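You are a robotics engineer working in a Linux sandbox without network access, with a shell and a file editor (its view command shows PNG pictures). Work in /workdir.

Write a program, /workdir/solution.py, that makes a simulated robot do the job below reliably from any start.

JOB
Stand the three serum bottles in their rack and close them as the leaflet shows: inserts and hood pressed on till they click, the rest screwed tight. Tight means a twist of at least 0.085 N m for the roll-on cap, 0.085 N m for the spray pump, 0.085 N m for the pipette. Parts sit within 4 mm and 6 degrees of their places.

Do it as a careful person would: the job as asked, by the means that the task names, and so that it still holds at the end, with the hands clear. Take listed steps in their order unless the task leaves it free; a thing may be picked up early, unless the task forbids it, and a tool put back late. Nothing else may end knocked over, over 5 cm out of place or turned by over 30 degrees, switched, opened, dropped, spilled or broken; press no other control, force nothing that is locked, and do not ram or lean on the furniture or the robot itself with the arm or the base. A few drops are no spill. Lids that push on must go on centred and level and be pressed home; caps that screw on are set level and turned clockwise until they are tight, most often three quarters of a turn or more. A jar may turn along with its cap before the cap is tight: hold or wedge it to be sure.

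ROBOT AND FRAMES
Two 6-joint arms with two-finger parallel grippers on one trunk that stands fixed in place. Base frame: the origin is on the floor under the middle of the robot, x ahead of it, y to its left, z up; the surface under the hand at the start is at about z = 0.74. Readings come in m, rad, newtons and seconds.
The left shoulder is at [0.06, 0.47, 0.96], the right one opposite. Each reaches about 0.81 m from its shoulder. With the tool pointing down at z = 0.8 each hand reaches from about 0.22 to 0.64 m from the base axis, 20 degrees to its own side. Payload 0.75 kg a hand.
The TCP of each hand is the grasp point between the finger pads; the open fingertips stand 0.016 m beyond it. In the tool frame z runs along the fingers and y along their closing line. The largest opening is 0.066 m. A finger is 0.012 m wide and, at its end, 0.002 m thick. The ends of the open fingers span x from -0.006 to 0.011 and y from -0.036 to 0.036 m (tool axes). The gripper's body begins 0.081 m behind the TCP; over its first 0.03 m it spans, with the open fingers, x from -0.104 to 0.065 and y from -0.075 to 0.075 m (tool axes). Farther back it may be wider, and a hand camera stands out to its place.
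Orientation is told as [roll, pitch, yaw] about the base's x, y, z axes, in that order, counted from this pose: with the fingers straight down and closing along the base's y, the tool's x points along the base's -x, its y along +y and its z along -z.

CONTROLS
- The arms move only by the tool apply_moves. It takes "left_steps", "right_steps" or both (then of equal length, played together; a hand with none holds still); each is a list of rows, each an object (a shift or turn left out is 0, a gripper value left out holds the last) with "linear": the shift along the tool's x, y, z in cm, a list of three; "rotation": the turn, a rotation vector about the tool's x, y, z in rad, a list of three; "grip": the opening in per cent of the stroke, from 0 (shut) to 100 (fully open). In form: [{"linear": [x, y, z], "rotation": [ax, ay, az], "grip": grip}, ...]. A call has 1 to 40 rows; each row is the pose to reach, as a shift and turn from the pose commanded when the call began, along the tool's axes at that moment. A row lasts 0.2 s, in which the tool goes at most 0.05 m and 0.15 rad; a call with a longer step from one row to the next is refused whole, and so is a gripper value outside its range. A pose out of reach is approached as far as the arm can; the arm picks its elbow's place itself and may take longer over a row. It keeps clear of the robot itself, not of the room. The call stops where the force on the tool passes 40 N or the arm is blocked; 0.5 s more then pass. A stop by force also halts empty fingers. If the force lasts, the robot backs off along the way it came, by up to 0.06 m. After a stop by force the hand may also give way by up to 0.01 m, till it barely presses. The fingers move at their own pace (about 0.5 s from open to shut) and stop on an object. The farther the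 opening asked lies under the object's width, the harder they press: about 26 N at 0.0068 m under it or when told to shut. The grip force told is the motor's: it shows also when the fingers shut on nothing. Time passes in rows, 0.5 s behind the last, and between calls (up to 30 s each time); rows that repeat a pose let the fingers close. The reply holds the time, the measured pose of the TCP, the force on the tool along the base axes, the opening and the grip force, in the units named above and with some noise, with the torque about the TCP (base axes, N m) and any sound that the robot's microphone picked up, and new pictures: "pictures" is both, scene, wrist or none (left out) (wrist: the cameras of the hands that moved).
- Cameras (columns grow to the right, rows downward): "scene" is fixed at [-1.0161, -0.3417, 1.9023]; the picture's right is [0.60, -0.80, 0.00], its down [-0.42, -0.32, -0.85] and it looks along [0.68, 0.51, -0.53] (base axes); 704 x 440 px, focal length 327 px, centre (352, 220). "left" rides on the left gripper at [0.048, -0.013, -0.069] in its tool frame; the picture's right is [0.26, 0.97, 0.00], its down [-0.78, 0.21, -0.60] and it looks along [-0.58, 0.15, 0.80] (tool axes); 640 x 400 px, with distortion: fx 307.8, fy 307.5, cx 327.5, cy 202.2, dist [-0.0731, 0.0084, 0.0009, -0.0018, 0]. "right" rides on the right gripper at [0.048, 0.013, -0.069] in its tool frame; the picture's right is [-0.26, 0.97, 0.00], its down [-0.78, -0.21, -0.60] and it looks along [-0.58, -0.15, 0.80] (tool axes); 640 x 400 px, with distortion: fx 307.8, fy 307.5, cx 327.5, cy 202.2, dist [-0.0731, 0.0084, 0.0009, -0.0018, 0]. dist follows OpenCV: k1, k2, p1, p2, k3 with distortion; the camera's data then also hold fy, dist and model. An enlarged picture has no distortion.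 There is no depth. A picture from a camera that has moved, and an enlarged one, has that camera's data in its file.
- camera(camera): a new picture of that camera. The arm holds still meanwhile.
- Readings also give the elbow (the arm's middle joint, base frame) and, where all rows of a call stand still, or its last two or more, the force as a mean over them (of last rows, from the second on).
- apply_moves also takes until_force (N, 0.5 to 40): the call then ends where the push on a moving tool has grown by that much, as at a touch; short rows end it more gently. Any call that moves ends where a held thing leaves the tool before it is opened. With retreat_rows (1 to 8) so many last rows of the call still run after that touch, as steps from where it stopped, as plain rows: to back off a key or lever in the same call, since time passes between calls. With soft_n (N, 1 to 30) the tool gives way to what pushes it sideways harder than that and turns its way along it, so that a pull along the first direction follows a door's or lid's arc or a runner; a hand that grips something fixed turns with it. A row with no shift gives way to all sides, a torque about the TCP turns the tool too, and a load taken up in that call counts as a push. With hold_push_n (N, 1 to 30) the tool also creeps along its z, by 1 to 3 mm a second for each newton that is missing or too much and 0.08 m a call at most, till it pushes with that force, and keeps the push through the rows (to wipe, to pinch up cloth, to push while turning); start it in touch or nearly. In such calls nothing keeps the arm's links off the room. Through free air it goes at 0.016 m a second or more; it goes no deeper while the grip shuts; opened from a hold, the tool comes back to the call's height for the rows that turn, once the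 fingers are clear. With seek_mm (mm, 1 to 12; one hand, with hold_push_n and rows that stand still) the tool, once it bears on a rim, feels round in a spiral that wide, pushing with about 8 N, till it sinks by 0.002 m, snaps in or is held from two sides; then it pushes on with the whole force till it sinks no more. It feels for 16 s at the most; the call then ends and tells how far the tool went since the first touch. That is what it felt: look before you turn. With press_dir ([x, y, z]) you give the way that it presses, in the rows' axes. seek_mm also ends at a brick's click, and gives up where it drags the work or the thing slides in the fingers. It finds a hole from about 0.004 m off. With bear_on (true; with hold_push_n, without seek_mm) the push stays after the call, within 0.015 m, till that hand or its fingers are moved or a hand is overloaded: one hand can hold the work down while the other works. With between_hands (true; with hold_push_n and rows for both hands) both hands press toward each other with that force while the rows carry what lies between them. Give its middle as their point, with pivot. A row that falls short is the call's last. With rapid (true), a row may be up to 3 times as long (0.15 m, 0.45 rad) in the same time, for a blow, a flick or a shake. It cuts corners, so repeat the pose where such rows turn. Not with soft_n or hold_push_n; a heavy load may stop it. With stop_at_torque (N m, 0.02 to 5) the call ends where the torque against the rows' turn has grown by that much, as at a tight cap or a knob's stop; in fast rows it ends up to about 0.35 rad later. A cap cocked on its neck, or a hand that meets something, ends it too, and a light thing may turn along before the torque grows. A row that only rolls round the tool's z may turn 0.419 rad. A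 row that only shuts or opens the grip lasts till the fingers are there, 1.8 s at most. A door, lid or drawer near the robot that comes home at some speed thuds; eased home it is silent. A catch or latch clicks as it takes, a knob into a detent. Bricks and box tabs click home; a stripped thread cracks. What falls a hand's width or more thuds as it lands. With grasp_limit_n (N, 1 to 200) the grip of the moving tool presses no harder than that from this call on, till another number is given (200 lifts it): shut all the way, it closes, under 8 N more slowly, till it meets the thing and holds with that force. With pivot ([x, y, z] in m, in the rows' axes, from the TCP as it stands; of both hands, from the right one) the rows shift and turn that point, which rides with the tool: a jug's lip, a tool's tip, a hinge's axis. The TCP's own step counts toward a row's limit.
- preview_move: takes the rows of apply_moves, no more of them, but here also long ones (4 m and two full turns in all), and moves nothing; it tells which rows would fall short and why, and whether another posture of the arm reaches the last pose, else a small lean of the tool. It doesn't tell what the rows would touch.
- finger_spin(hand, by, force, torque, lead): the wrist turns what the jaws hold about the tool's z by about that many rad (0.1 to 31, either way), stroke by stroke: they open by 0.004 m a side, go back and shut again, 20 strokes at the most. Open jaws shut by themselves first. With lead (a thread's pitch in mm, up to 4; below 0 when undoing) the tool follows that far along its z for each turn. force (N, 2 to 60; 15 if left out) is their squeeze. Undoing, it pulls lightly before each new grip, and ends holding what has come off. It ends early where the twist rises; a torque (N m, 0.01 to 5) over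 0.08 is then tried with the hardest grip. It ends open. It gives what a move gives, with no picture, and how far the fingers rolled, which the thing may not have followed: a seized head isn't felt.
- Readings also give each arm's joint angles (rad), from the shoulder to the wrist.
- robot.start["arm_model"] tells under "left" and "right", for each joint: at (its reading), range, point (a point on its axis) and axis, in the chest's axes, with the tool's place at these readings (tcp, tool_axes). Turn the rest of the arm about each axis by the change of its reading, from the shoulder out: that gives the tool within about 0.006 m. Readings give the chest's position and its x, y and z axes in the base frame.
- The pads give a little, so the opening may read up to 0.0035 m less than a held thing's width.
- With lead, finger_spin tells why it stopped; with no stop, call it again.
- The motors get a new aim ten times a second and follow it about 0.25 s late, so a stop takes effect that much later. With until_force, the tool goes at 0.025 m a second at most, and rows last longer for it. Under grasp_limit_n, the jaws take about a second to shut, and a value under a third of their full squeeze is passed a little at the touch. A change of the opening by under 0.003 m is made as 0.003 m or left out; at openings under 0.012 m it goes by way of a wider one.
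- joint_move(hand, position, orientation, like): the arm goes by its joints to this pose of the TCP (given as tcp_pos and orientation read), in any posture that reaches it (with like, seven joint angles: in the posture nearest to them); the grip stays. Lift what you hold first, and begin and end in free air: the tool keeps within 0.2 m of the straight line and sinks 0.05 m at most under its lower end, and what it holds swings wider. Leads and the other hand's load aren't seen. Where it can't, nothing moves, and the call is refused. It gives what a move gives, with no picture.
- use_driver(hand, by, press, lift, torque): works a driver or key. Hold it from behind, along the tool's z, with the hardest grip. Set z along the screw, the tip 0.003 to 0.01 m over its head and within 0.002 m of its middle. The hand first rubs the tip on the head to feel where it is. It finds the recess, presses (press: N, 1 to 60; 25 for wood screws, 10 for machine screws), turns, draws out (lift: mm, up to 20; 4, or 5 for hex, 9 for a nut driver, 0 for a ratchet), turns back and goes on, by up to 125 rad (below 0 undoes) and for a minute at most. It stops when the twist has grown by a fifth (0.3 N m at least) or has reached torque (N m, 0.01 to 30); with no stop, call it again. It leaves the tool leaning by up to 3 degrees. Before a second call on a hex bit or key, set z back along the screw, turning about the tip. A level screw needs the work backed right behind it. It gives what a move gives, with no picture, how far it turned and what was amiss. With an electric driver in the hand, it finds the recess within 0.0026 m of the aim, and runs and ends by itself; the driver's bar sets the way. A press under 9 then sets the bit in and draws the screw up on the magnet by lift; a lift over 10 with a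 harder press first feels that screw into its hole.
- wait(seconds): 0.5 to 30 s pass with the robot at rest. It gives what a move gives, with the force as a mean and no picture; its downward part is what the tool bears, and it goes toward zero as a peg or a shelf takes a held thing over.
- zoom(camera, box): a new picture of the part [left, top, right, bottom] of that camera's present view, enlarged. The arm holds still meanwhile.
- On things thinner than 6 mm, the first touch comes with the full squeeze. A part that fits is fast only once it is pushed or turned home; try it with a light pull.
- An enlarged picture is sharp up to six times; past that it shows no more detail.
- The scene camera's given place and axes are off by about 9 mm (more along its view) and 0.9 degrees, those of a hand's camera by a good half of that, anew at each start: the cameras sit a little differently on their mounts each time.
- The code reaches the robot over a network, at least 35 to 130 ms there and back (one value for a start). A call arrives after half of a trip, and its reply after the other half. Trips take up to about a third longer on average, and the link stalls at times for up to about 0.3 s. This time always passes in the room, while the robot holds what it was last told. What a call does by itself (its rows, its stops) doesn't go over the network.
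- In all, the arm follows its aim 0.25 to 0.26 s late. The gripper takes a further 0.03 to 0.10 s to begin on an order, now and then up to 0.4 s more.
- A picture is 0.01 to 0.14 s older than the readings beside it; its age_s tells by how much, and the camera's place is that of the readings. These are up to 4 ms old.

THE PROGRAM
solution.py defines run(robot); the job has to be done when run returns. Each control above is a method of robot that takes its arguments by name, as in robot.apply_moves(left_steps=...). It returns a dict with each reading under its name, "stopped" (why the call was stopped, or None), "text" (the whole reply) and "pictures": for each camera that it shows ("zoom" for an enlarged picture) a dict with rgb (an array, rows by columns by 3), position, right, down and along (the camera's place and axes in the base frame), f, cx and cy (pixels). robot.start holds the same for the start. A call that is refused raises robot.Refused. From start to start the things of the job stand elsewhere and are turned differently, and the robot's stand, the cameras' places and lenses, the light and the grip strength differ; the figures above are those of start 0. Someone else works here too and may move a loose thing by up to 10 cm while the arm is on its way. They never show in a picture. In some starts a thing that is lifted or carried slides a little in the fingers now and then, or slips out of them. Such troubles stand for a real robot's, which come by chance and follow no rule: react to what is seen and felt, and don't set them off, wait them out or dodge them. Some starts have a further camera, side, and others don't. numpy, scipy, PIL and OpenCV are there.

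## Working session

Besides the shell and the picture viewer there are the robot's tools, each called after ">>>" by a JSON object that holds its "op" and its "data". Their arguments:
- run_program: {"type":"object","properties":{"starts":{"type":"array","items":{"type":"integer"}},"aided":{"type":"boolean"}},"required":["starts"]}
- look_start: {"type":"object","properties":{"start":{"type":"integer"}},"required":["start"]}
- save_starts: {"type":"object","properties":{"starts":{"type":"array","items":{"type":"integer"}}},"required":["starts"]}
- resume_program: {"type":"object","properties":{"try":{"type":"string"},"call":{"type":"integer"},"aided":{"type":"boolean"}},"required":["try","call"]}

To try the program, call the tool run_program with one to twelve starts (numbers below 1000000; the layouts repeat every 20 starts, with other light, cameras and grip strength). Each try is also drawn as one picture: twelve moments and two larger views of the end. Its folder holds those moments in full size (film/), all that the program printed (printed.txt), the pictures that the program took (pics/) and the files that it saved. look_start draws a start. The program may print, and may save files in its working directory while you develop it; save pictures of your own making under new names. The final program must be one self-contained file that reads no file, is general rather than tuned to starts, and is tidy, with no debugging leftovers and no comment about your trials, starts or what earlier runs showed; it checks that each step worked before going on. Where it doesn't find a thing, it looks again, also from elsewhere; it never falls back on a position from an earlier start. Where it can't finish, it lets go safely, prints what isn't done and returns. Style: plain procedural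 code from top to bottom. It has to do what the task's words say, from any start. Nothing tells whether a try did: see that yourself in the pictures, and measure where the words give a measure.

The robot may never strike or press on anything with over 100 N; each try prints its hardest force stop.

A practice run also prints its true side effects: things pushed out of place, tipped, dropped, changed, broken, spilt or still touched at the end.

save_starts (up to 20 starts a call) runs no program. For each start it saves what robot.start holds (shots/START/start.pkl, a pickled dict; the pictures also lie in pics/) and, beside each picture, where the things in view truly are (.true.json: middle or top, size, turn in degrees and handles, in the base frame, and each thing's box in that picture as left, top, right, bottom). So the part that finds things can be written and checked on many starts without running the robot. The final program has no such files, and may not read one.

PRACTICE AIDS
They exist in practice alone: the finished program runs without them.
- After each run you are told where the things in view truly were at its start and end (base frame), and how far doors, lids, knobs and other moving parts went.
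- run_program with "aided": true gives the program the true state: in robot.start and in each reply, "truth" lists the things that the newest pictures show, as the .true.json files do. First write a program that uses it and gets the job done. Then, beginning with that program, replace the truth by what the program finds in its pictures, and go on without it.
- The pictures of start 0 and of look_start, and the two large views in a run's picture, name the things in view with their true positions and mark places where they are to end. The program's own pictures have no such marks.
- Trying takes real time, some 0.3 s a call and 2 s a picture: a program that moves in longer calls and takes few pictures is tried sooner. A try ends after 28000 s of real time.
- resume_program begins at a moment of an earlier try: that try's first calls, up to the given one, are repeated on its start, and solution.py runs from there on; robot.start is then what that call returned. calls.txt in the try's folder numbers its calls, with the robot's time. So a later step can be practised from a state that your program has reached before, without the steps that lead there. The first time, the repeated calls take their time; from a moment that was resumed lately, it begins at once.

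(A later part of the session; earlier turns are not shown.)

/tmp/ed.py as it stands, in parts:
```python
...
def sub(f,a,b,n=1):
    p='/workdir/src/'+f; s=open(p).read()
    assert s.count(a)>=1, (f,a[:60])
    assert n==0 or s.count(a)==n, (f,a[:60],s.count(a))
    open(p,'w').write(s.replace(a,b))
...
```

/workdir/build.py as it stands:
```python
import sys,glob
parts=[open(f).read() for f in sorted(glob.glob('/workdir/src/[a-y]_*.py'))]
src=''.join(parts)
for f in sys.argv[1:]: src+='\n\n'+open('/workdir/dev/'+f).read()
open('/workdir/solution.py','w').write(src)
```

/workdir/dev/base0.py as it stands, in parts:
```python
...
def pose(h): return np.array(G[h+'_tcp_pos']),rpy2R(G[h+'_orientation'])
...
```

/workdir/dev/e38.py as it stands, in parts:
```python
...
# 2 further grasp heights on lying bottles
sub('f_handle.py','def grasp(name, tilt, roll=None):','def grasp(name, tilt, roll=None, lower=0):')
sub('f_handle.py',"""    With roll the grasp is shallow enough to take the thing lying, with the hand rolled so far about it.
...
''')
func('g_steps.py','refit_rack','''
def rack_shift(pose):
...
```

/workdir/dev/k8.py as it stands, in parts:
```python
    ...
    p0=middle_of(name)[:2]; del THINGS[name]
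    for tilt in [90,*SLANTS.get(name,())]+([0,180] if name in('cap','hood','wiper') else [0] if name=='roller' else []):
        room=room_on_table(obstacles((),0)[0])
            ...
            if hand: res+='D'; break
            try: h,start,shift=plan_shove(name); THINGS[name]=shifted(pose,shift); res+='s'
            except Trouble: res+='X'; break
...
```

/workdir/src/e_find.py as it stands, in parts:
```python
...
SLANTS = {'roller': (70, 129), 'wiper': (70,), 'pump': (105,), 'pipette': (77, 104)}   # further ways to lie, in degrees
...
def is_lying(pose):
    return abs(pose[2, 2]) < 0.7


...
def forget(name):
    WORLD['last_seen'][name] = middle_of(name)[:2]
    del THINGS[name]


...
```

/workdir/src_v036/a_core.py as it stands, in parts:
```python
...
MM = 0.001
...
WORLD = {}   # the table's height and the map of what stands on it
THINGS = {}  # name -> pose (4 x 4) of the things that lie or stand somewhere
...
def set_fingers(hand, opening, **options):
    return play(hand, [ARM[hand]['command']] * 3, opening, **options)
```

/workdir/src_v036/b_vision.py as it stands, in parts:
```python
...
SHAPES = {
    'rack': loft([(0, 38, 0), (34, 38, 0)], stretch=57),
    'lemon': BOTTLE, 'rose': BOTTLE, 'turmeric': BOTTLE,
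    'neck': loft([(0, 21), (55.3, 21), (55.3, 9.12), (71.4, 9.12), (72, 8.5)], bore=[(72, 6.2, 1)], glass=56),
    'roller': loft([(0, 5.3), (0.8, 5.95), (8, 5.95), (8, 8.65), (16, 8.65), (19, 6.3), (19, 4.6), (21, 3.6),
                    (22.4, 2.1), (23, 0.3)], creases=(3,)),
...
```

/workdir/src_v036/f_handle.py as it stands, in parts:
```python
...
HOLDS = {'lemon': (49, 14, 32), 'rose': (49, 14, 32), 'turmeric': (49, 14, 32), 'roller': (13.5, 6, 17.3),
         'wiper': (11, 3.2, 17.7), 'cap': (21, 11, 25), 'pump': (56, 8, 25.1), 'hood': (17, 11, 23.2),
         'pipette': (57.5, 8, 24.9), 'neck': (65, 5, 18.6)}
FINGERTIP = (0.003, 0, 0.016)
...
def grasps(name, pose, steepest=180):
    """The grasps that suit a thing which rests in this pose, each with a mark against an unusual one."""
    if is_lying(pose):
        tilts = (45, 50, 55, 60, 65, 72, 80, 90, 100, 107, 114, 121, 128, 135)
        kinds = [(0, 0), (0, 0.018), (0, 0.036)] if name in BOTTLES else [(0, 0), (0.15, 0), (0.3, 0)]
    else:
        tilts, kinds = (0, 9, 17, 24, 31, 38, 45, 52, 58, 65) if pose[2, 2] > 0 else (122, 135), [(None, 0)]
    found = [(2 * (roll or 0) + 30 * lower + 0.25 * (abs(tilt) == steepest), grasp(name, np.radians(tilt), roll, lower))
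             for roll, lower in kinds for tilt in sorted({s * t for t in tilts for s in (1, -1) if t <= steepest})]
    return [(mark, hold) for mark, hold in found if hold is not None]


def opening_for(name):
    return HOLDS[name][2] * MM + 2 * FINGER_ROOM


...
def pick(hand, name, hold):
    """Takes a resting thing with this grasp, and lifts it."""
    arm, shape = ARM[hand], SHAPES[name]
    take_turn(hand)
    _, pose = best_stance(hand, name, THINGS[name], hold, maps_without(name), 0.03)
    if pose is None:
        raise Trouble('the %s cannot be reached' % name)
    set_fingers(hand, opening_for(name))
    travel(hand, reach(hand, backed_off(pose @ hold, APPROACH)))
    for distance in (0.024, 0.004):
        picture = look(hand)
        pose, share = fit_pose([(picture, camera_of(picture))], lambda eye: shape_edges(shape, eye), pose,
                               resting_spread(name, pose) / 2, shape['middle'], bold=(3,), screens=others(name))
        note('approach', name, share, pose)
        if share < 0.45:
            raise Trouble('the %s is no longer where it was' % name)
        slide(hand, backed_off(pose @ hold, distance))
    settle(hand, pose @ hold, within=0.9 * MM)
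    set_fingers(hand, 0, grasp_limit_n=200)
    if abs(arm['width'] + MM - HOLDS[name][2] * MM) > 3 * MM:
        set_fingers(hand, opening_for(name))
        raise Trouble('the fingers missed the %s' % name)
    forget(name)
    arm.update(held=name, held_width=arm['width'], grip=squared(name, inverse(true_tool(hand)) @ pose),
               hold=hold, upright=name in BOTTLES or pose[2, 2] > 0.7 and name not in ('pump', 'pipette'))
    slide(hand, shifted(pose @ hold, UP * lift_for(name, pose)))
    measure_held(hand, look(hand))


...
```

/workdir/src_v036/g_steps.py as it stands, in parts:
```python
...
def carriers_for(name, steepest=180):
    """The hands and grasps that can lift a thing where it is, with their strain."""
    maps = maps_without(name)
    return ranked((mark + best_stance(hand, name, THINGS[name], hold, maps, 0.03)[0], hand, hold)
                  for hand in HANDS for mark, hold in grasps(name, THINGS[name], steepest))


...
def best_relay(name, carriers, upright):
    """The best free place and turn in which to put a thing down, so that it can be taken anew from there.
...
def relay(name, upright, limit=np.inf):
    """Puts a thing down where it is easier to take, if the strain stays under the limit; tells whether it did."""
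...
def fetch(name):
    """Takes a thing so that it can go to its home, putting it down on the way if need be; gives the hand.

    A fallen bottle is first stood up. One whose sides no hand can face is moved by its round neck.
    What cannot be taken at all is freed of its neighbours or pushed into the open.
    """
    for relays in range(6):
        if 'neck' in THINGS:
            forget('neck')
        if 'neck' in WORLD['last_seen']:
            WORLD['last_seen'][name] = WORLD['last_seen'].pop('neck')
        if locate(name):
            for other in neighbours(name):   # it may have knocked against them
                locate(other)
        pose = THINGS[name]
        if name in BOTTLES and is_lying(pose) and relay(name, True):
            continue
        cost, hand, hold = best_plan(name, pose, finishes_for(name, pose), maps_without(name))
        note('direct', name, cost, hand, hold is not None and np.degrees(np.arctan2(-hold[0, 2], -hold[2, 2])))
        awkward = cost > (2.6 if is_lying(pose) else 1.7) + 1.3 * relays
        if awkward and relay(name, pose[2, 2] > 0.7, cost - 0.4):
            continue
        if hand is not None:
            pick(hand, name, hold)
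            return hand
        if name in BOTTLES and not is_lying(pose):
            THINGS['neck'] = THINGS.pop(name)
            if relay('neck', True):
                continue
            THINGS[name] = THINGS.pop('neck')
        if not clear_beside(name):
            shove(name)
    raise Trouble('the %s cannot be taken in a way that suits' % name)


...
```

```bash
cd /workdir; cat src/b_vision.py; cat src/d_calibrate.py
```

```text
# ------------------------------------------------------------------ shapes

def loft(rings, bore=(), creases=(), glass=0, stretch=0):
    """A solid given by rings (height, half width[, corner radius]) in mm, from the bottom up.

    bore lists further circles (height, radius, facing) that show from above or below, and creases
    the rings whose whole edge shows. Up to the height glass it is clear; stretch lengthens it along x.
    """
    rings = np.array([(r[0], r[1], r[-1]) for r in rings], float) * MM
    around = (np.arange(48) + 0.5) * 2 * np.pi / 48
    spokes = np.c_[np.cos(around), np.sin(around)]
    mesh = np.array([np.c_[spokes * corner + np.sign(spokes) * (half - corner + np.array([stretch * MM, 0])),
                           np.full(48, z)] for z, half, corner in rings])
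    after = np.roll(mesh, -1, axis=1)
    normals = unit(np.cross(after[1:] - mesh[:-1], mesh[1:] - after[:-1]))
    return dict(rings=rings, mesh=mesh, normals=normals, creases=creases, glass=glass * MM, stretch=stretch * MM,
                height=rings[-1, 0], radius=rings[:, 1].max(), middle=UP * (rings[-1, 0] + glass * MM) / 2,
                bore=np.array(bore, float).reshape(-1, 3) * [MM, MM, 1])


def depth_in(shape, points):
    """How far these points, given in the shape's frame, lie inside it."""
    z, half, corner = shape['rings'].T
    z = z + np.arange(len(z)) * 1e-9
    half, corner = np.interp(points[..., 2], z, half), np.interp(points[..., 2], z, corner)
    a, b = np.abs(points[..., 0]) - half - shape['stretch'] + corner, np.abs(points[..., 1]) - half + corner
    sideways = corner - np.hypot(np.maximum(a, 0), np.maximum(b, 0)) - np.minimum(np.maximum(a, b), 0)
    return np.minimum(sideways, np.minimum(points[..., 2] - z[0], z[-1] - points[..., 2]))


def hidden_by(shape, eye, points):
    """Which points the shape hides from the eye; all in the shape's frame."""
    along = np.r_[0.4, 0.8, 1.4, 2.2, np.arange(3, 30, 1.5), np.arange(30, 110, 3)] * MM
    rays = points[:, None] + unit(eye - points)[:, None] * along[:, None]
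    return (depth_in(shape, rays) > 0.15 * MM).any(axis=1)


def shape_edges(shape, eye):
    """Points on the edges that show from the eye, and the edges' directions there."""
    mesh = shape['mesh']
    after = np.roll(mesh, -1, axis=1)
    facing = np.sum(shape['normals'] * (eye - mesh[:-1]), axis=2) > 0
    before = np.roll(facing, 1, axis=1)
    upright = facing != before
    starts, ends = [mesh[:-1][upright]], [mesh[1:][upright]]
    below = np.vstack([np.full(mesh.shape[1], eye[2] < 0), facing])
    above = np.vstack([facing, np.full(mesh.shape[1], eye[2] > shape['height'])])
    level = (above != below) | np.isin(np.arange(len(mesh)), shape['creases'])[:, None] & above
    starts.append(mesh[level])
    ends.append(after[level])
    around = np.linspace(0, 2 * np.pi, 49)
    for z, radius, way in shape['bore']:
        if way * unit(eye - z * UP)[2] > 0.25:
            circle = np.c_[radius * np.cos(around), radius * np.sin(around), np.full(49, z)]
            starts.append(circle[:-1])
            ends.append(circle[1:])
    starts, ends = np.vstack(starts), np.vstack(ends)
    counts = np.diff(np.floor(np.cumsum(np.linalg.norm(ends - starts, axis=1)) / (1.1 * MM)).astype(int), prepend=0)
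    index = np.repeat(np.arange(len(starts)), counts)
    share = (np.arange(len(index)) - np.repeat(np.cumsum(counts) - counts, counts) + 0.5) / counts[index]
    points = starts[index] + (ends - starts)[index] * share[:, None]
    seen = ~hidden_by(shape, eye, points) & (points[:, 2] >= shape['glass'])
    return points[seen], unit(ends - starts)[index][seen]


def rectangle(x, y, length, width, spacing):
    corners = np.array([[-1, -1], [1, -1], [1, 1], [-1, 1], [-1, -1]]) * [length / 2, width / 2] + [x, y]
    rows = []
    for a, b in zip(corners, corners[1:]):
        for u in np.linspace(0.12, 0.88, max(2, int(np.linalg.norm(b - a) / spacing))):
            rows.append([*(a + (b - a) * u), RACK_HEIGHT, *unit(b - a), 0])
    return np.array(rows)


RACK_LENGTH, RACK_WIDTH, RACK_HEIGHT = 0.19, 0.076, 0.034
POCKET_WIDTH, POCKET_FLOOR, STRIPE_Y = 0.0332, 0.012, -0.029
POCKET_X = {'lemon': -0.06, 'rose': 0.0, 'turmeric': 0.06}
RACK_EDGES = np.vstack([rectangle(0, 0, RACK_LENGTH, RACK_WIDTH, 0.004)]
                       + [rectangle(x, 0, POCKET_WIDTH, POCKET_WIDTH, 0.003) for x in POCKET_X.values()]
                       + [rectangle(x, STRIPE_Y, 0.046, 0.008, 0.004) for x in POCKET_X.values()])

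BOTTLE = loft([(0, 14.2, 1.8), (0.6, 15.4, 3), (2.2, 16, 3.6), (52.8, 16, 3.6), (54.05, 15.67, 3.27), (54.97, 14.75, 2.35),
               (55.3, 13.5, 1.1), (55.3, 9.12), (71.4, 9.12), (72, 8.5)], bore=[(72, 6.2, 1)])
SHAPES = {
    'rack': loft([(0, 38, 0), (34, 38, 0)], stretch=57),
    'lemon': BOTTLE, 'rose': BOTTLE, 'turmeric': BOTTLE,
    'neck': loft([(0, 21), (55.3, 21), (55.3, 9.12), (71.4, 9.12), (72, 8.5)], bore=[(72, 6.2, 1)], glass=56),
    'roller': loft([(0, 5.3), (0.8, 5.95), (8, 5.95), (8, 8.65), (16, 8.65), (19, 6.3), (19, 4.6), (21, 3.6),
                    (22.4, 2.1), (23, 0.3)], creases=(3,)),
    'wiper': loft([(0, 5.3), (0.8, 5.95), (9, 5.95), (9, 8.85), (13, 8.85)], bore=[(13, 6, 1), (0, 3.8, -1)],
                  creases=(4,)),
    'cap': loft([(0, 12.5), (33, 12.5), (34, 11.5)], bore=[(0, 10.2, -1)]),
    'pump': loft([(0, 1.8), (45.5, 1.8), (45.5, 12.55), (63.3, 12.55), (63.9, 12), (63.9, 9.1), (70.7, 9.1),
                  (70.7, 6.9), (84.7, 6.9), (85.5, 6.1)], creases=(2,)),
    'hood': loft([(0, 11.6), (25.3, 11.6), (26.3, 10.6)], bore=[(0, 9.4, -1)], creases=(2,)),
    'pipette': loft([(0, 1.3), (8, 2.8), (46.7, 2.8), (46.7, 12.45), (67.7, 12.45), (68.4, 11.8), (68.4, 5.9),
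                     (74.4, 5.9), (78.8, 7.3), (88.6, 7.3), (92.4, 5), (94.1, 1.5)], glass=46.6),
}
BOTTLES = ('lemon', 'rose', 'turmeric')


# ---------------------------------------------------------------- pictures

def develop(hand, raw):
    """A smoothed picture without distortion, with what is needed to measure in it."""
    lens = np.array([[raw['f'], 0, raw['cx']], [0, raw.get('fy', raw['f']), raw['cy']], [0, 0, 1.0]])
    image = np.ascontiguousarray(raw['rgb']).astype(np.uint16) * 16
    if raw.get('dist') is not None:
        image = cv2.undistort(image, lens, np.array(raw['dist'], float))
    return dict(hand=hand, image=cv2.GaussianBlur(image, (0, 0), 0.8), lens=lens, q=ARM[hand]['q'].copy(),
                width=ARM[hand]['width'])


def project(picture, points):
    """Pixels of points that are given in the camera's frame."""
    lens = picture['lens']
    return points[..., :2] / np.maximum(points[..., 2:], 1e-3) * lens[[0, 1], [0, 1]] + lens[:2, 2]


def sample(image, pixels, outside=0):
    """The image's values at an array (a, b, 2) of pixels."""
    pixels = pixels.astype(np.float32)
    return cv2.remap(image, pixels[..., 0], pixels[..., 1], cv2.INTER_LINEAR,
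                     borderMode=cv2.BORDER_CONSTANT, borderValue=(outside,) * 4)


def edge_normals(picture, points, runs):
    pixels = project(picture, points)
    along = unit(project(picture, points + runs * 1e-4) - pixels)
    return pixels, np.c_[-along[:, 1], along[:, 0]]


def edges_along(picture, pixels, normals, reach):
    """Steps along the normals, and at each the strength of an edge there and its exact place."""
    steps = np.arange(-np.ceil(reach) - 1.5, np.ceil(reach) + 1.6, 0.5)
    along = np.c_[-normals[:, 1], normals[:, 0]]
    profiles = sum(sample(picture['image'], (pixels + k * along)[:, None] + steps[:, None] * normals[:, None])
                   for k in (-1.5, 0, 1.5)) / 48
    slope = np.linalg.norm(profiles[:, 4:] - profiles[:, :-4], axis=2)
    change = np.log(profiles[:, 4:] + 12) - np.log(profiles[:, :-4] + 12)
    light = change.mean(axis=2)
    strengths = np.hypot(light, 2 * np.linalg.norm(change - light[..., None], axis=2))[:, 1:-1] / 2
    a, b, c = slope[:, :-2], slope[:, 1:-1], slope[:, 2:]
    places = steps[3:-3] + np.clip(0.25 * (a - c) / np.minimum(a - 2 * b + c, -1e-6), -0.5, 0.5)
    return steps[3:-3], strengths * (b >= a) * (b >= c), places


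def nearest_edges(steps, strengths, places):
    """How far along each normal the nearest clear edge lies, and how strong it is."""
    best = (np.minimum(strengths, 0.25) * np.exp(-(steps / steps[-1]) ** 2)).argmax(axis=1)
    return places[np.arange(len(best)), best], strengths[np.arange(len(best)), best]


def pixel_rates(picture, points, normals):
    """How fast each edge moves along its normal as its point moves in the camera's frame."""
    across = normals * picture['lens'][[0, 1], [0, 1]] / points[:, 2:]
    return np.c_[across, -np.sum(across * points[:, :2], axis=1) / points[:, 2]]


# Sections of a finger: z, lowest x, highest x and thickness, in the tool frame.
FINGER = np.array([(-81, -20, 20, 22), (-60, -29, 28, 22), (-45, -24, 29, 22), (-35, -20.5, 20, 21),
                   (-12, -12, 14.2, 14.7), (16, -2.2, 8.6, 2.3)]) * MM
FINGER_LINES = np.array([[(-2.14, 0.09, 14), (-16.28, 4.06, -25)], [(0.5, -0.04, 16), (7.5, -0.04, 15.94)],
                         [(8.71, 2.82, 14), (13.94, 14.15, -12)]]) * MM


def finger_corners(width, side):
    return np.array([[(x, side * (width / 2 + y), z) for x in (low, high) for y in (0, thick)]
                     for z, low, high, thick in FINGER])


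def finger_mask(picture):
    """Per pixel: 0 clear of the fingers, 1 near their outline, 2 well inside it."""
    arm = ARM[picture['hand']]
    if picture.get('finger_margin') != arm['finger_margin']:
        mask = np.zeros(picture['image'].shape[:2], np.uint8)
        for side in (-1, 1):
            pixels = project(picture, carry(inverse(arm['mount']), finger_corners(picture['width'], side)[1:]))
            for pair in zip(pixels, pixels[1:]):
                cv2.fillConvexPoly(mask, cv2.convexHull(np.clip(np.vstack(pair), -2e4, 2e4).astype(np.int32)), 1)
        margin = arm['finger_margin'] * picture['lens'][0, 0]
        outside, inside = (cv2.distanceTransform(m, cv2.DIST_L2, 3) for m in (1 - mask, mask))
        picture.update(fingers=(outside < margin).astype(np.uint8) + (inside > margin), finger_margin=arm['finger_margin'])
    return picture['fingers']


def behind_finger(picture, points):
    """Which points, given in the camera's frame, a finger hides."""
    shares = np.linspace(0.02, 0.105, 44)[:, None] / np.linalg.norm(points, axis=1)
    rays = carry(ARM[picture['hand']]['mount'], points * np.minimum(shares, 1)[..., None])
    low, high, thick = (np.interp(rays[..., 2], FINGER[:, 0], FINGER[:, k]) for k in (1, 2, 3))
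    across = np.abs(rays[..., 1]) - picture['width'] / 2
    return ((rays[..., 2] < FINGER[-1, 0]) & (rays[..., 0] > low) & (rays[..., 0] < high)
            & (across > 0.8 * MM) & (across < thick)).any(axis=0)


def in_view(picture, points, pixels):
    """Which points, given in the camera's frame, show clear of the fingers and the border."""
    height, width = picture['image'].shape[:2]
    inside = (points[:, 2] > 0.02) & (pixels > 6).all(axis=1) & (pixels < (width - 7, height - 7)).all(axis=1)
    cover = value_at(finger_mask(picture), pixels)
    near = (np.linalg.norm(points, axis=1) < 0.105) & (cover == 2)
    if near.any():
        near[near] = ~behind_finger(picture, points[near])
    return inside & ((cover == 0) | near)


def value_at(image, pixels):
    index = np.clip(pixels + 0.5, 0, np.array(image.shape[1::-1]) - 1).astype(int)
    return image[index[..., 1], index[..., 0]]


def finger_edges(width):
    shares = np.linspace(0, 1, 14)[:, None]
    points, runs = [], []
    for side in (-1, 1):
        for a, b in FINGER_LINES:
            points.append((a + (b - a) * shares + [0, width / 2, 0]) * [1, side, 1])
            runs.append(np.tile(unit(b - a) * [1, side, 1], (len(shares), 1)))
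    return np.vstack(points), np.vstack(runs)


# ----------------------------------------------------------------- colours

TABLE, PALE, BLACK, YELLOW, PINK, BROWN, BLUE, OTHER, UNSEEN = range(9)
# log(red / green) and log(blue / green), counted from the table's own colour
HUES = [(TABLE, 0.02, 0.01), (TABLE, -0.05, -0.04), (PALE, 0.18, 0.15), (PALE, 0.2, 0.04), (PALE, 0.08, 0.22),
        (YELLOW, 0.24, -0.36), (YELLOW, 0.3, -0.65), (YELLOW, 0.4, -1.1), (PINK, 0.4, 0.22), (PINK, 0.7, 0.3),
        (BROWN, 0.38, -0.1), (BROWN, 0.62, -0.28), (BLUE, -0.2, 0.36), (BLUE, -0.6, 0.6), (OTHER, -0.26, -0.42),
        (OTHER, 0.05, -0.3)]


def tints(picture):
    logs = np.log(picture['image'] / np.float32(16) + 6)
    return np.dstack([logs[..., 0] - logs[..., 1], logs[..., 2] - logs[..., 1], logs[..., 1]])


def learn_table_colour(hand, pictures):
    """Takes the commonest colour below the hand for the table's."""
    xs, ys = np.meshgrid(np.arange(0.3, 0.58, 0.004), np.arange(-0.5, 0.2, 0.004))
    places = np.c_[xs.ravel(), ys.ravel(), np.full(xs.size, WORLD['table'])]
    found = []
    for picture in pictures:
        points = carry(inverse(camera_of(picture)), places)
        pixels = project(picture, points)
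        found.append(value_at(tints(picture), pixels)[in_view(picture, points, pixels)])
    found = np.vstack(found)
    colour = np.median(found, axis=0)
    for _ in range(5):
        distance = np.linalg.norm((found - colour) * [1, 1, 0.2], axis=1)
        colour = np.median(found[distance <= np.percentile(distance, 50)], axis=0)
    ARM[hand]['table_colour'] = colour.astype(np.float32)


def colours(picture):
    """The colour class of each pixel."""
    if 'colours' not in picture:
        tint = tints(picture) - ARM[picture['hand']]['table_colour']
        some = tint[::6, ::6][(finger_mask(picture)[::6, ::6] == 0) & (tint[::6, ::6, 2] > -0.8)]
        cast = np.zeros(3, np.float32)
        for radius in (0.13, 0.1, 0.07, 0.05):
            alike = some[np.linalg.norm((some - cast)[:, :2], axis=1) < radius]
            cast = np.median(alike, axis=0) if len(alike) > 200 else cast
        tint -= cast
        distances = [(tint[..., 0] - u) ** 2 + (tint[..., 1] - v) ** 2 for _, u, v in HUES]
        labels = np.array([hue[0] for hue in HUES], np.uint8)[np.argmin(distances, axis=0)]
        labels[(tint[..., 2] < -0.85) & (labels == PALE) | (tint[..., 2] < -1.3) & (labels == TABLE)] = BLACK
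        picture['colours'] = labels
    labels = picture['colours'].copy()
    labels[finger_mask(picture) > 0] = UNSEEN
    return labels


def camera_of(picture):
    return true_camera(picture['hand'], picture['q'])


def from_above(picture, image, corner, step, size, outside):
    """The image as it falls on a level plane: rows run along y and columns along x from a corner."""
    to_camera = inverse(camera_of(picture))
    mapping = picture['lens'] @ np.c_[to_camera[:3, :2] * step, carry(to_camera, corner)]
    view = cv2.warpPerspective(image, mapping, size, flags=cv2.INTER_NEAREST | cv2.WARP_INVERSE_MAP,
                               borderValue=outside)
    view[mapping[2, 0] * np.arange(size[0]) + mapping[2, 1] * np.arange(size[1])[:, None] + mapping[2, 2] < 0.02] = outside
    return view


# ------------------------------------------------------------ fitting models

def compare_edges(picture, camera, pose, points, runs, reach, screens):
    """Compares a model's edges with a picture; screens are the (shape, pose) of things in the way.

    Gives the points that show, how their pixels move as they move, and the edges found near them.
    """
    to_camera = inverse(camera) @ pose
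    seen = carry(to_camera, points)
    pixels, normals = edge_normals(picture, seen, runs @ to_camera[:3, :3].T)
    shows = in_view(picture, seen, pixels) if len(points) else np.zeros(0, bool)
    for shape, place in screens:
        if shows.any():
            back = inverse(place)
            shows[shows] = ~screened(shape, carry(back, camera[:3, 3]), carry(back @ pose, points[shows]))
    if shows.sum() < 5:
        return None
    rates = pixel_rates(picture, seen[shows], normals[shows]) @ to_camera[:3, :3]
    return points[shows], rates, edges_along(picture, pixels[shows], normals[shows], reach)


def screened(shape, eye, points):
    """Which points a shape that stands apart hides from the eye; all in the shape's frame."""
    middle = UP * shape['height'] / 2
    radius = np.linalg.norm([shape['radius'] + shape['stretch'], shape['radius'], middle[2]])
    ways, lengths = unit(points - eye), np.linalg.norm(points - eye, axis=1)
    along = ways @ (middle - eye)
    hit = np.linalg.norm(eye + ways * along[:, None] - middle, axis=1) < radius
    along = np.minimum(along[hit, None] + np.arange(-radius, radius, 3 * MM), lengths[hit, None] - 2 * MM)
    hit[hit] = (depth_in(shape, eye + ways[hit, None] * along[..., None]) > -0.7 * MM).any(axis=1)
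    return hit


def boldest_step(sightings, doubts, state):
    """The step, out of many tried, that lays the model on the strongest edges."""
    rates, merits = [], []
    for rate, (steps, strengths, _), _ in sightings:
        merit = ndimage.maximum_filter1d(np.minimum(strengths, 0.12), 1 + 2 * (len(steps) // 24), axis=1)
        merit = cv2.resize(ndimage.gaussian_filter1d(merit, len(steps) / 30, axis=1), (41, len(merit)))
        merits.append(np.pad(merit - merit.mean(axis=1, keepdims=True), ((0, 0), (1, 1)))[::2])
        rates.append(rate[::2, :6] / steps[-1] * 20)
    rates, merits = np.vstack(rates), np.vstack(merits)
    size = np.minimum(doubts[:6], 12 / (np.sqrt(np.mean(rates ** 2, axis=0)) + 1e-9))
    best = np.zeros(6)
    for share in (1, 0.4, 0.15):
        trials = best + np.r_[np.zeros((1, 6)), WORLD['chance'].normal(size=(500, 6))] * size * share
        scores = merits[np.arange(len(merits)), np.clip(trials @ rates.T + 21.5, 0, 42).astype(int)].mean(axis=1)
        best = trials[np.argmax(scores - 0.0005 * np.sum(((state[:6] + trials) / doubts[:6]) ** 2, axis=1))]
    return np.r_[best, np.zeros(len(state) - 6)]


def closest_step(sightings, doubts, state):
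    """The step that lays the model on its nearest edges."""
    rates, misses, weights = [], [], []
    for rate, edges, scale in sightings:
        miss, strength = nearest_edges(*edges)
        noise = max(0.35 * edges[0][-1] - 0.2, 0.15 * MM * scale)
        rates.append(rate / noise)
        misses.append(miss / noise)
        weights.append(np.clip((strength - 0.012) / 0.05, 0, 1) * min(0.5, 60 / len(miss)))
    rates, misses, weights = np.vstack(rates), np.concatenate(misses), np.concatenate(weights)
    step = np.zeros(len(state))
    for _ in range(6):
        trust = weights / (1 + ((misses - rates @ step) / 2) ** 2) ** 2
        step = np.linalg.solve(rates.T @ (rates * trust[:, None]) + np.diag(doubts ** -2),
                               rates.T @ (trust * misses) - state / doubts ** 2)
    return step


def fit_pose(views, edges_of, pose, spread, centre, bold=(), close=(2, 1.4, 1, 0.7, 0.6), slack=0.5, screens=()):
    """Fits a model's pose to the edges in these (picture, camera pose) views.

    spread tells how far the pose may be off along and about its own axes through centre. bold and
    close tell how far the edges are sought in each round, and slack how far a camera may be off (mm).
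    Gives the pose and the share of its edges that were met.
    """
    doubts = np.r_[spread, np.full(3 * len(views), slack * MM)] + 1e-7
    state = np.zeros(len(doubts))
    for reach, stepper in [(r, boldest_step) for r in bold] + [(r, closest_step) for r in close]:
        sightings = []
        for k, (picture, camera) in enumerate(views):
            own = slice(6 + 3 * k, 9 + 3 * k)
            camera = shifted(camera, -pose[:3, :3] @ state[own])
            eye = carry(inverse(pose), camera[:3, 3])
            scale = picture['lens'][0, 0] / np.linalg.norm(eye - centre)
            found = compare_edges(picture, camera, pose, *edges_of(eye), np.clip(reach * MM * scale, 2, 60), screens)
            if found:
                points, rate, edges = found
                rates = np.zeros((len(points), len(state)))
                rates[:, :3], rates[:, 3:6], rates[:, own] = rate, np.cross(points - centre, rate), rate
                sightings.append((rates, edges, scale))
        if not sightings:
            return pose, 0.0
        step = stepper(sightings, doubts, state)
        state += step
        pose = pose @ frame(rot(step[3:6]), step[:3] + centre - rot(step[3:6]) @ centre)
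    met = [(strength > 0.025) & (np.abs(miss) < max(0.8, 0.45 * MM * scale))
           for _, edges, scale in sightings for miss, strength in [nearest_edges(*edges)]]
    return pose, sum(m.sum() for m in met) / max(sum(len(m) for m in met), 30)


def rack_edges(eye):
    return RACK_EDGES[:, :3], RACK_EDGES[:, 3:]


def rack_pattern(turn, step):
    """Weights for the pale plate and its three stripes, as seen from above."""
    span = np.arange(-0.12, 0.1201, step)
    xs, ys = np.meshgrid(span, span)
    x, y = xs * np.cos(turn) + ys * np.sin(turn), ys * np.cos(turn) - xs * np.sin(turn)
    beyond = np.maximum(np.abs(x) - RACK_LENGTH / 2, np.abs(y) - RACK_WIDTH / 2)
    stripes = [(np.abs(x - at) < 0.021) & (np.abs(y - STRIPE_Y) < 0.005) for at in POCKET_X.values()]
    pockets = np.any([(np.abs(x - at) < 0.016) & (np.abs(y) < 0.016) for at in POCKET_X.values()], axis=0)
    plate, rim = (beyond < 0) & ~np.any(stripes, axis=0) & ~pockets, (beyond > 0.003) & (beyond < 0.018)
    return [(plate / plate.sum() - 0.8 * rim / rim.sum()).astype(np.float32)] + [
        (0.3 * stripe / stripe.sum()).astype(np.float32) for stripe in stripes]


def spot_rack(picture, near=None):
    """The rack's pose as this one picture shows it, and the share of its edges that were met."""
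    step, top = 0.003, WORLD['table'] + RACK_HEIGHT
    if near is None:
        corner, size, turns = np.array([0.15, -0.65, top]), (220, 330), np.radians(np.arange(0, 360, 6))
    else:
        corner, size = np.array([near[0, 3] - 0.2, near[1, 3] - 0.2, top]), (134, 134)
        turns = heading(near[:3, 0]) + np.radians(np.arange(-15, 16, 3))
    view = from_above(picture, colours(picture), corner, step, size, UNSEEN)
    layers = [(view == colour).astype(np.float32) for colour in (PALE, YELLOW, PINK, BROWN)]
    best = (0, None)
    for turn in turns:
        score = sum(cv2.filter2D(layer, -1, weights, borderType=cv2.BORDER_CONSTANT)
                    for layer, weights in zip(layers, rack_pattern(turn, step)))
        row, column = np.unravel_index(score.argmax(), score.shape)
        if score[row, column] > best[0]:
            best = score[row, column], frame(rot_z(turn), corner + [column * step, row * step, -RACK_HEIGHT])
    if best[0] < 0.5:
        return None, 0
    return fit_pose([(picture, camera_of(picture))], rack_edges, best[1], [0.02, 0.02, 0.03, 0.15, 0.15, 0.1],
                    UP * RACK_HEIGHT, close=(8, 6, 5, 4, 3, 2, 1.5, 1, 1), slack=0)


# ------------------------------------------------------------- calibration

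def finger_marks(picture, reach):
    """Where the fingers' edges are seen: model points, their pixels and the edges' normals."""
    points, runs = finger_edges(picture['width'])
    to_camera = inverse(ARM[picture['hand']]['mount'])
    pixels, normals = edge_normals(picture, carry(to_camera, points), runs @ to_camera[:3, :3].T)
    dark = np.percentile(value_at(picture['image'], np.argwhere(finger_mask(picture) == 2)[::20, ::-1]), 70)
    capped = dict(picture, image=np.minimum(picture['image'], np.uint16(dark + 500))) if reach > 4 else picture
    misses, strengths = nearest_edges(*edges_along(capped, pixels, normals, reach))
    good = (strengths > 0.1) & (pixels > 8).all(axis=1) & (pixels < np.array(picture['image'].shape[1::-1]) - 9).all(axis=1)
    return points[good], (pixels + normals * misses[:, None])[good], normals[good]


def fit_arms(sights, reach):
    """Fits the joints' offsets, the cameras' mounts and the rack's place to all that was seen.

    A sight is a picture and the rack's pose in its camera's frame. Gives each sight's miss.
    """
    marks = {hand: [(picture, *finger_marks(picture, reach)) for picture, _ in sights if picture['hand'] == hand][-8:]
             for hand in HANDS}
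    centre = frame(place=(0, 0, RACK_HEIGHT))

    def unpack(x):
        for k, hand in enumerate(HANDS):
            ARM[hand]['offset'] = x[12 * k:12 * k + 6]
            ARM[hand]['mount'] = nudged(drawn_mount(hand), x[12 * k + 6:12 * k + 12])
        THINGS['rack'] = frame(rot_z(x[27]), x[24:27])
        WORLD['table'] = x[26]

    def rack_misses():
        return np.array([gap(camera_of(picture) @ seen @ centre, THINGS['rack'] @ centre) for picture, seen in sights])

    def residuals(x):
        unpack(x)
        priors = x[:24] / np.tile([0.035, 0.008, 0.008, 0.06, 0.03, 0.05] + [0.004] * 3 + [0.006] * 3, 2)
        parts = [(rack_misses() / ([0.0005] * 3 + [0.004] * 3)).ravel(), priors, [(x[26] - 0.74) / 0.004]]
        for hand in HANDS:
            to_camera = inverse(ARM[hand]['mount'])
            for picture, points, pixels, normals in marks[hand]:
                misses = np.sum((project(picture, carry(to_camera, points)) - pixels) * normals, axis=1)
                parts.append(misses / (0.5 * reach + 1))
        return np.concatenate(parts)

    x = np.concatenate([np.r_[ARM[hand]['offset'], gap(ARM[hand]['mount'], drawn_mount(hand))] for hand in HANDS]
                       + [THINGS['rack'][:3, 3], [heading(THINGS['rack'][:3, 0])]])
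    unpack(least_squares(residuals, x, x_scale=0.01, loss='soft_l1', max_nfev=12).x)
    return np.linalg.norm(rack_misses()[:, :3], axis=1)


def first_look():
    """Pictures from high above; they give the table's colour, a rough map and the rack."""
    pictures = []
    for hand in HANDS:
        take_turn(hand)
        own = []
        for x, y in ((0.5, 0.05), (0.36, -0.05), (0.38, 0.2), (0.52, 0.2), (0.5, 0.38), (0.36, 0.42)):
            own += pictures_of(hand, np.array([x, -SIDE[hand] * y, WORLD['table']]), (0.41, 0.45), 1, lean=0.45)
        learn_table_colour(hand, own)
        pictures += own
    for picture in pictures:
        carve(picture)
    WORLD['heights'] = np.maximum(cv2.dilate(carved_heights(), disc(0.03)), 0.12)
    return pictures


def calibrate(pictures):
    """Measures the rack from many postures of each arm, and gives all pictures taken."""
    spotted = [spot_rack(picture) for picture in pictures]
    THINGS['rack'], share = max(spotted, key=lambda found: found[1])
    if share < 0.6:
        del THINGS['rack']
        raise Trouble('the rack was not found')
    sights = []
    for hand in HANDS[::-1]:
        take_turn(hand)
        target = THINGS['rack'][:3, 3] + UP * RACK_HEIGHT
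        options = viewpoints(hand, target, (0.24, 0.42), 0.015, 0.85, 2500)
        for q in most_varied(hand, options, 14, lambda q: q * [3, 2, 2, 1.5, 1.5, 0.8]):
            travel(hand, q)
            pictures.append(look(hand))
            pose, share = spot_rack(pictures[-1], THINGS['rack'])
            if share > 0.7:
                sights.append((pictures[-1], inverse(camera_of(pictures[-1])) @ pose))
        if sum(picture['hand'] == hand for picture, _ in sights) < 5:
            raise Trouble('the %s camera did not see the rack well' % hand)
    for reach in (30, 20, 10, 4, 2):
        misses = fit_arms(sights, reach)
    if np.percentile(misses, 75) > 2.5 * MM:
        raise Trouble('the views of the rack do not agree')
    for hand in HANDS:
        ARM[hand]['finger_margin'] = 0.015
    WORLD['rack'] = THINGS['rack']
    return pictures
```

```bash
cd /workdir/dev; cat logger.py xp.py full.py sum.py n.sh m7.py; ls /workdir/runs | tail -15; df -h /workdir | tail -1
```

```text
import pickle, traceback
LOG = []
def _slim(r):
    rr = {k: v for k, v in r.items() if k != 'pictures'}
    rr['pictures'] = {c: {k: (v if k != 'rgb' else cv2.imencode('.jpg', v[:, :, ::-1], [1, 93, cv2.IMWRITE_JPEG_SAMPLING_FACTOR, cv2.IMWRITE_JPEG_SAMPLING_FACTOR_444])[1]) for k, v in p.items()} for c, p in (r.get('pictures') or {}).items()}
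    return rr
def _stack():
    import sys
    f = sys._getframe(2); out = []
    while f and f.f_code.co_name not in ('run', 'persist'): out.append(f.f_code.co_name); f = f.f_back
    return '/'.join(n for n in out[::-1] if n not in ('call', 'play', 'wrapped'))
def _state():
    return dict(things={k: v.copy() for k, v in THINGS.items()}, table=WORLD.get('table'), small={k: __import__('copy').deepcopy(v) for k, v in WORLD.items() if k not in ('heights', 'empty', 'top', 'chance')},
                arm={h: {k: (v.copy() if hasattr(v, 'copy') else v) for k, v in a.items()} for h, a in ARM.items()})
class Logged:
    def __init__(s, robot):
        s.robot, s.start, s.Refused = robot, robot.start, robot.Refused
        LOG.append(('start', None, {}, _slim(robot.start), None))
    def __getattr__(s, name):
        def wrapped(**kw):
            st = _state(); r = getattr(s.robot, name)(**kw)
            LOG.append((name, _stack(), kw, _slim(r), st)); return r
        return wrapped
def save_state(name):
    w = {k: v for k, v in WORLD.items() if k not in ('sights', 'pictures')}
    w['empty'] = np.packbits(w['empty'])
    pickle.dump(dict(ARM=ARM, WORLD=w, THINGS=THINGS, calls=len(LOG) - 1), open(name + '.pkl', 'wb'))
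def load_state(path):
    d = pickle.load(open(path, 'rb'))
    d['WORLD']['empty'] = np.unpackbits(d['WORLD']['empty']).reshape(WORLD['empty'].shape)
    ARM.update(d['ARM']); WORLD.update(d['WORLD']); THINGS.update(d['THINGS'])
def logged(main):
    def run(robot):
        np.set_printoptions(precision=2, suppress=True, linewidth=200)
        try: main(Logged(robot))
        except Exception: print(traceback.format_exc()[-1500:])
        finally: pickle.dump(LOG, open('log.pkl', 'wb')); open('notes.txt', 'w').write('\n'.join(NOTES) + '\n')
    return run
TN={'rack':'bottle rack','lemon':'lemon serum','rose':'rose serum','turmeric':'turmeric serum','roller':'roller ball','cap':'roll-on cap','pump':'spray pump','hood':'pump hood','wiper':'neck wiper','pipette':'pipette'}
NOTES=[]
def truth(name,fresh=None):
    if fresh and 'truth' in LINK['reply']: call('camera',camera=fresh)
    for t in LINK['reply'].get('truth') or []:
        if t['name'].startswith(TN[name]) and 'block' not in t['name']: return '%s@%s y%d t%d'%(name[:3],str((np.array(t['centre'])*1000).round().astype(int).tolist()).replace(' ',''),t['yaw'],t['tilt'])
    return ''
def _f(a):
    if isinstance(a,float): return '%.1f'%a if abs(a)>=3 else '%.2f'%a
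    if isinstance(a,np.ndarray): return str((a[:3,3]*1000 if a.shape==(4,4) else a).round(1).tolist()).replace(' ','')
    return str(a)
def note(*a):
    NOTES.append(' '.join(['#%d'%(len(LOG)-1)]+[_f(x) for x in a]))
    if LINK.get('loud'): print(NOTES[-1])
def resume(robot,path):
    robot.start.setdefault('arm_model',pickle.load(open('/workdir/shots/3/start.pkl','rb'))['arm_model'])
    connect(robot); load_state(path); take_readings(robot.start)
def extra(r): return ' '.join(l[:400] for l in r['text'].splitlines() if not l.startswith(('left_','right_','chest','t:','left joints','right joints')))
def say(tag,h='right',*names):
    r=LINK['reply']; note(tag,'z',true_tool(h)[2,3]*1000,'F',ARM[h]['force'],'T',np.array(r[h+'_torque'])*100,'w',ARM[h]['width']*1000,'lag',((ARM[h]['command']-ARM[h]['q']-ARM[h]['sag'])*1000).round(),*[truth(n) for n in names],extra(r))
def resume_at(robot,path,log,i):
    resume(robot,path); st=pickle.load(open(log,'rb'))[i+1][4]
    ARM.update({h:dict(a) for h,a in st['arm'].items()}); THINGS.clear(); THINGS.update(st['things']); WORLD.update(st.get('small',{})); take_readings(robot.start)
_do_step = do_step
def do_step(name):
    note('STEP', name); save_state('st_' + name + '_%d' % (len(LOG) - 1)); _do_step(name)
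run = logged(run)
import sys,glob,re
for d in sorted(glob.glob('/workdir/runs/%03d_start*'%int(sys.argv[1]))):
    if len(sys.argv)>2 and d.split('start')[1] not in sys.argv[2:]: continue
    N=[l.split() for l in open(d+'/notes.txt') if l.startswith('#')]
    out=[];cur=None
    for w in N:
        k=w[1]
        if k=='STEP': cur=dict(n=w[2],left=0,seat=0,x=[],held=[]); out.append(cur)
        elif cur is None: continue
        elif k=='left': cur['left']+=1
        elif k=='seat': cur['seat']+=1
        elif k=='held': cur['held'].append(float(w[4]))
        elif k=='relay' and w[3]!='inf': cur['x'].append('r')
        elif k=='pressed': cur['x'].append('P%s/%s'%(w[5],w[4].split('.')[0]))
        elif k=='strokes': cur['x'].append('S%s'%w[4].split('.')[0])
        elif k=='stroke': cur['turned']=w[2]; cur['ns']=cur.get('ns',0)+1
        elif k=='stopped': cur['x'].append('STOP')
        elif k=='TROUBLE': cur['x'].append('!'+w[0]+' '+' '.join(w[3:9]))
    print(d.split('start')[1],' | '.join('%s L%d s%d h%.0f%s%s'%(c['n'][:3],c['left'],c['seat'],100*min(c['held'],default=0),''.join(' '+x for x in c['x']),' %s/%d'%(c['turned'],c['ns']) if 'ns' in c else '') for c in out[:16]))
#!/bin/bash
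# n.sh RUN START [from] [to]  -> notes without rack/stack lines
f=$(printf '/workdir/runs/%03d_start%s/notes.txt' $1 $2)
awk -v a=${3:-0} -v b=${4:-99999} '{n=substr($1,2)+0; if(n>=a&&n<=b) print}' $f | grep -Ev "${SKIP:- (rack|stack|approach) }" | cut -c1-170
import glob,os,collections
for d in sorted(glob.glob('/workdir/runs/03[0-9]_start*')):
    if not os.path.exists(d+'/notes.txt') or '032_' in d: continue
    out=[]; step=None
    for l in open(d+'/notes.txt'):
        w=l.split()
        if len(w)>2 and w[1]=='STEP': step=w[2]
        if len(w)>2 and w[1]=='TROUBLE':
            t=' '.join(w[2:])[:48].replace('the ','').replace('has slipped out of fingers','SLIP').replace('is no longer where it was','MOVED')
            if not out or out[-1].split(' ',1)[1]!=t: out.append(w[0]+' '+t)
    if out: print(os.path.basename(d)[1:].replace('_start',':'),' | '.join(out[:6]))
035_start82
035_start87
035_start94
036_start57
036_start58
036_start73
036_start76
036_start79
036_start80
036_start81
036_start83
036_start84
036_start85
036_start86
036_start87
/dev/vda        252G   12G   70G  15% /
```

```bash
cd /workdir/dev; cat ed.py; cat > /tmp/e1.py <<'EOF'
from ed import *
sub('b_vision.py',"""BOTTLES = ('lemon', 'rose', 'turmeric')
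""","""SHAPES['plug'] = SHAPES['wiper']
BOTTLES = ('lemon', 'rose', 'turmeric')
""")
sub('f_handle.py',"'neck': (65, 5, 18.6)}","'neck': (65, 5, 18.6), 'plug': (3.5, 3.2, 11.9)}")
sub('f_handle.py',"""    else:
        tilts, kinds = (0, 9, 17, 24, 31, 38, 45, 52, 58, 65) if pose[2, 2] > 0 else (122, 135), [(None, 0)]
""","""    elif pose[2, 2] > 0:
        tilts, kinds = (0, 9, 17, 24, 31, 38, 45, 52, 58, 65), [(None, 0)]
    else:
        tilts, kinds = (122, 129, 136, 143), [(0, 0.006 * (name != 'plug'))]
""")
sub('g_steps.py',"""    A fallen bottle is first stood up. One whose sides no hand can face is moved by its round neck.
    What cannot be taken at all is freed of its neighbours or pushed into the open.
    \"\"\"
    for relays in range(6):
        if 'neck' in THINGS:
            forget('neck')
        if 'neck' in WORLD['last_seen']:
            WORLD['last_seen'][name] = WORLD['last_seen'].pop('neck')
""","""    A fallen bottle is first stood up. One whose sides no hand can face is moved by its round neck, and
    a wiper that stands on its head by its plug. What cannot be taken at all is freed of its neighbours
    or pushed into the open.
    \"\"\"
    end = 'neck' if name in BOTTLES else 'plug'
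    for relays in range(6):
        if end in THINGS:
            forget(end)
        if end in WORLD['last_seen']:
            WORLD['last_seen'][name] = WORLD['last_seen'].pop(end)
""")
sub('g_steps.py',"""        if name in BOTTLES and not is_lying(pose):
            THINGS['neck'] = THINGS.pop(name)
            if relay('neck', True):
                continue
            THINGS[name] = THINGS.pop('neck')
""","""        if name in BOTTLES and pose[2, 2] > 0.7 or name == 'wiper' and pose[2, 2] < -0.7:
            THINGS[end] = THINGS.pop(name)
            if relay(end, name in BOTTLES):
                continue
            THINGS[name] = THINGS.pop(end)
""")
EOF
cp /tmp/e1.py e1_.py; python3 e1_.py; rm e1_.py
python3 - <<'EOF'
s=open('k8.py').read()
s=s.replace("            try: h,start","""            if name=='wiper' and pose[2,2]<-0.7:
                THINGS['plug']=THINGS.pop(name); whole,h,g,place=best_relay('plug',carriers_for('plug')[:8],False); THINGS[name]=THINGS.pop('plug')
                if h: THINGS[name]=place; res+='p'; continue
            try: h,start""").replace("for tilt in [90,*SLANTS.get(name,())]+([0,180] if name in('cap','hood','wiper') else [0] if name=='roller' else []):","for tilt in ([180] if len(sys.argv)>3 else [90,*SLANTS.get(name,())]+([0,180] if name in('cap','hood','wiper') else [0] if name=='roller' else [])):")
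open('k8.py','w').write(s)
EOF
time python3 k8.py 1 hood,wiper,cap inv
```

```text
import sys
def sub(f,a,b,n=1):
    p='/workdir/src/'+f; s=open(p).read()
    assert s.count(a)>=1, (f,a[:60])
    assert n==0 or s.count(a)==n, (f,a[:60],s.count(a))
    open(p,'w').write(s.replace(a,b))
def func(f,name,new):
    import re
    p='/workdir/src/'+f; s=open(p).read()
    m=re.search(r'^def %s\(.*?(?=^\S|\Z)'%name, s, re.S|re.M) if False else None
    i=s.index('\ndef %s('%name)+1; rest=s[i:]; m=re.search(r'\n\n\n(?=\S)',rest); j=i+(m.start()+1 if m else len(rest))
    open(p,'w').write(s[:i]+new.strip('\n')+'\n'+s[j:])
73 cap 180 sssss [ 560.71 -119.04  758.56] [-0.  0. -1.]
86 hood 180 X [ 374.53 -329.79  753.08] [ 0.  0. -1.]
87 hood 180 X [ 778.36 -623.42  754.27] [-0.  0. -1.]
[(('cap', 180, 'rD'), 7), (('cap', 180, 'srD'), 1), (('cap', 180, 'sssss'), 1), (('hood', 180, 'X'), 2), (('hood', 180, 'rD'), 6), (('hood', 180, 'ssrD'), 1), (('wiper', 180, 'rD'), 9)]
real	3m8.718s
user	3m8.057s
sys	0m0.220s
```

```bash
cd /workdir/dev; cat > e1_.py <<'EOF'
from ed import *
sub('b_vision.py',"SHAPES['plug'] = SHAPES['wiper']\n","")
sub('f_handle.py',", 'plug': (3.5, 3.2, 11.9)}","}")
sub('f_handle.py',"[(0, 0.006 * (name != 'plug'))]","[(0, 0.009)]")
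sub('g_steps.py',"""    A fallen bottle is first stood up. One whose sides no hand can face is moved by its round neck, and
    a wiper that stands on its head by its plug. What cannot be taken at all is freed of its neighbours
    or pushed into the open.
    \"\"\"
    end = 'neck' if name in BOTTLES else 'plug'
    for relays in range(6):
        if end in THINGS:
            forget(end)
        if end in WORLD['last_seen']:
            WORLD['last_seen'][name] = WORLD['last_seen'].pop(end)
""","""    A fallen bottle is first stood up. One whose sides no hand can face is moved by its round neck.
    What cannot be taken at all is freed of its neighbours or pushed into the open.
    \"\"\"
    for relays in range(6):
        if 'neck' in THINGS:
            forget('neck')
        if 'neck' in WORLD['last_seen']:
            WORLD['last_seen'][name] = WORLD['last_seen'].pop('neck')
""")
sub('g_steps.py',"""        if name in BOTTLES and pose[2, 2] > 0.7 or name == 'wiper' and pose[2, 2] < -0.7:
            THINGS[end] = THINGS.pop(name)
            if relay(end, name in BOTTLES):
                continue
            THINGS[name] = THINGS.pop(end)
""","""        if name in BOTTLES and not is_lying(pose):
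            THINGS['neck'] = THINGS.pop(name)
            if relay('neck', True):
                continue
            THINGS[name] = THINGS.pop('neck')
""")
sub('f_handle.py',"""    if abs(arm['width'] + MM - HOLDS[name][2] * MM) > 3 * MM:
        set_fingers(hand, opening_for(name))
        raise""","""    narrower = 9 * MM if pose[2, 2] < -0.7 else 4 * MM   # a thing on its head is taken by its foot
    if not -narrower < arm['width'] - HOLDS[name][2] * MM < 2 * MM:
        set_fingers(hand, opening_for(name))
        raise""")
EOF
python3 e1_.py; rm e1_.py
python3 - <<'EOF'
s=open('k8.py').read()
i=s.index("            if name=='wiper' and pose[2,2]<-0.7"); j=s.index("            try: h,start")
open('k8.py','w').write(s[:i]+s[j:])
EOF
time python3 k8.py 2 hood,wiper inv; cat stress.py
```

```text
73 hood 180 sX [ 494.54 -290.11  754.71] [-0.  0. -1.]
[(('hood', 180, 'rD'), 8), (('hood', 180, 'sX'), 1), (('wiper', 180, 'rD'), 9)]
_do_step = do_step
DONE = set()
def do_step(name):
    note('STEP', name); save_state('st_' + name + '_%d' % (len(LOG) - 1))
    if name not in DONE and name in ('turmeric', 'roller'):
        DONE.add(name)
        pick_ = np.random.default_rng(int(abs(WORLD['rack'][0, 3]) * 1e6)).permutation(['roller', 'cap', 'pump', 'pipette', 'hood', 'wiper'])[:2]
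        if name == 'turmeric':
            locate(name); relay(name, False)
        for n in [name] if name == 'turmeric' else pick_:
            n = str(n); locate(n); shove(n); call('camera', camera='right'); call('camera', camera='left')
            p = middle_of(n) * 1000; locate(n); note('shoved', n, p, middle_of(n) * 1000, truth(n))
    _do_step(name)
run = logged(run)
real	1m45.734s
user	1m45.555s
sys	0m0.156s
```

```bash
cd /workdir; python3 build.py logger.py xp.py full.py && python3 -m pyflakes solution.py 2>/dev/null | head; rm -rf src_v037; cp -r src src_v037
```

```text
(no output)
```

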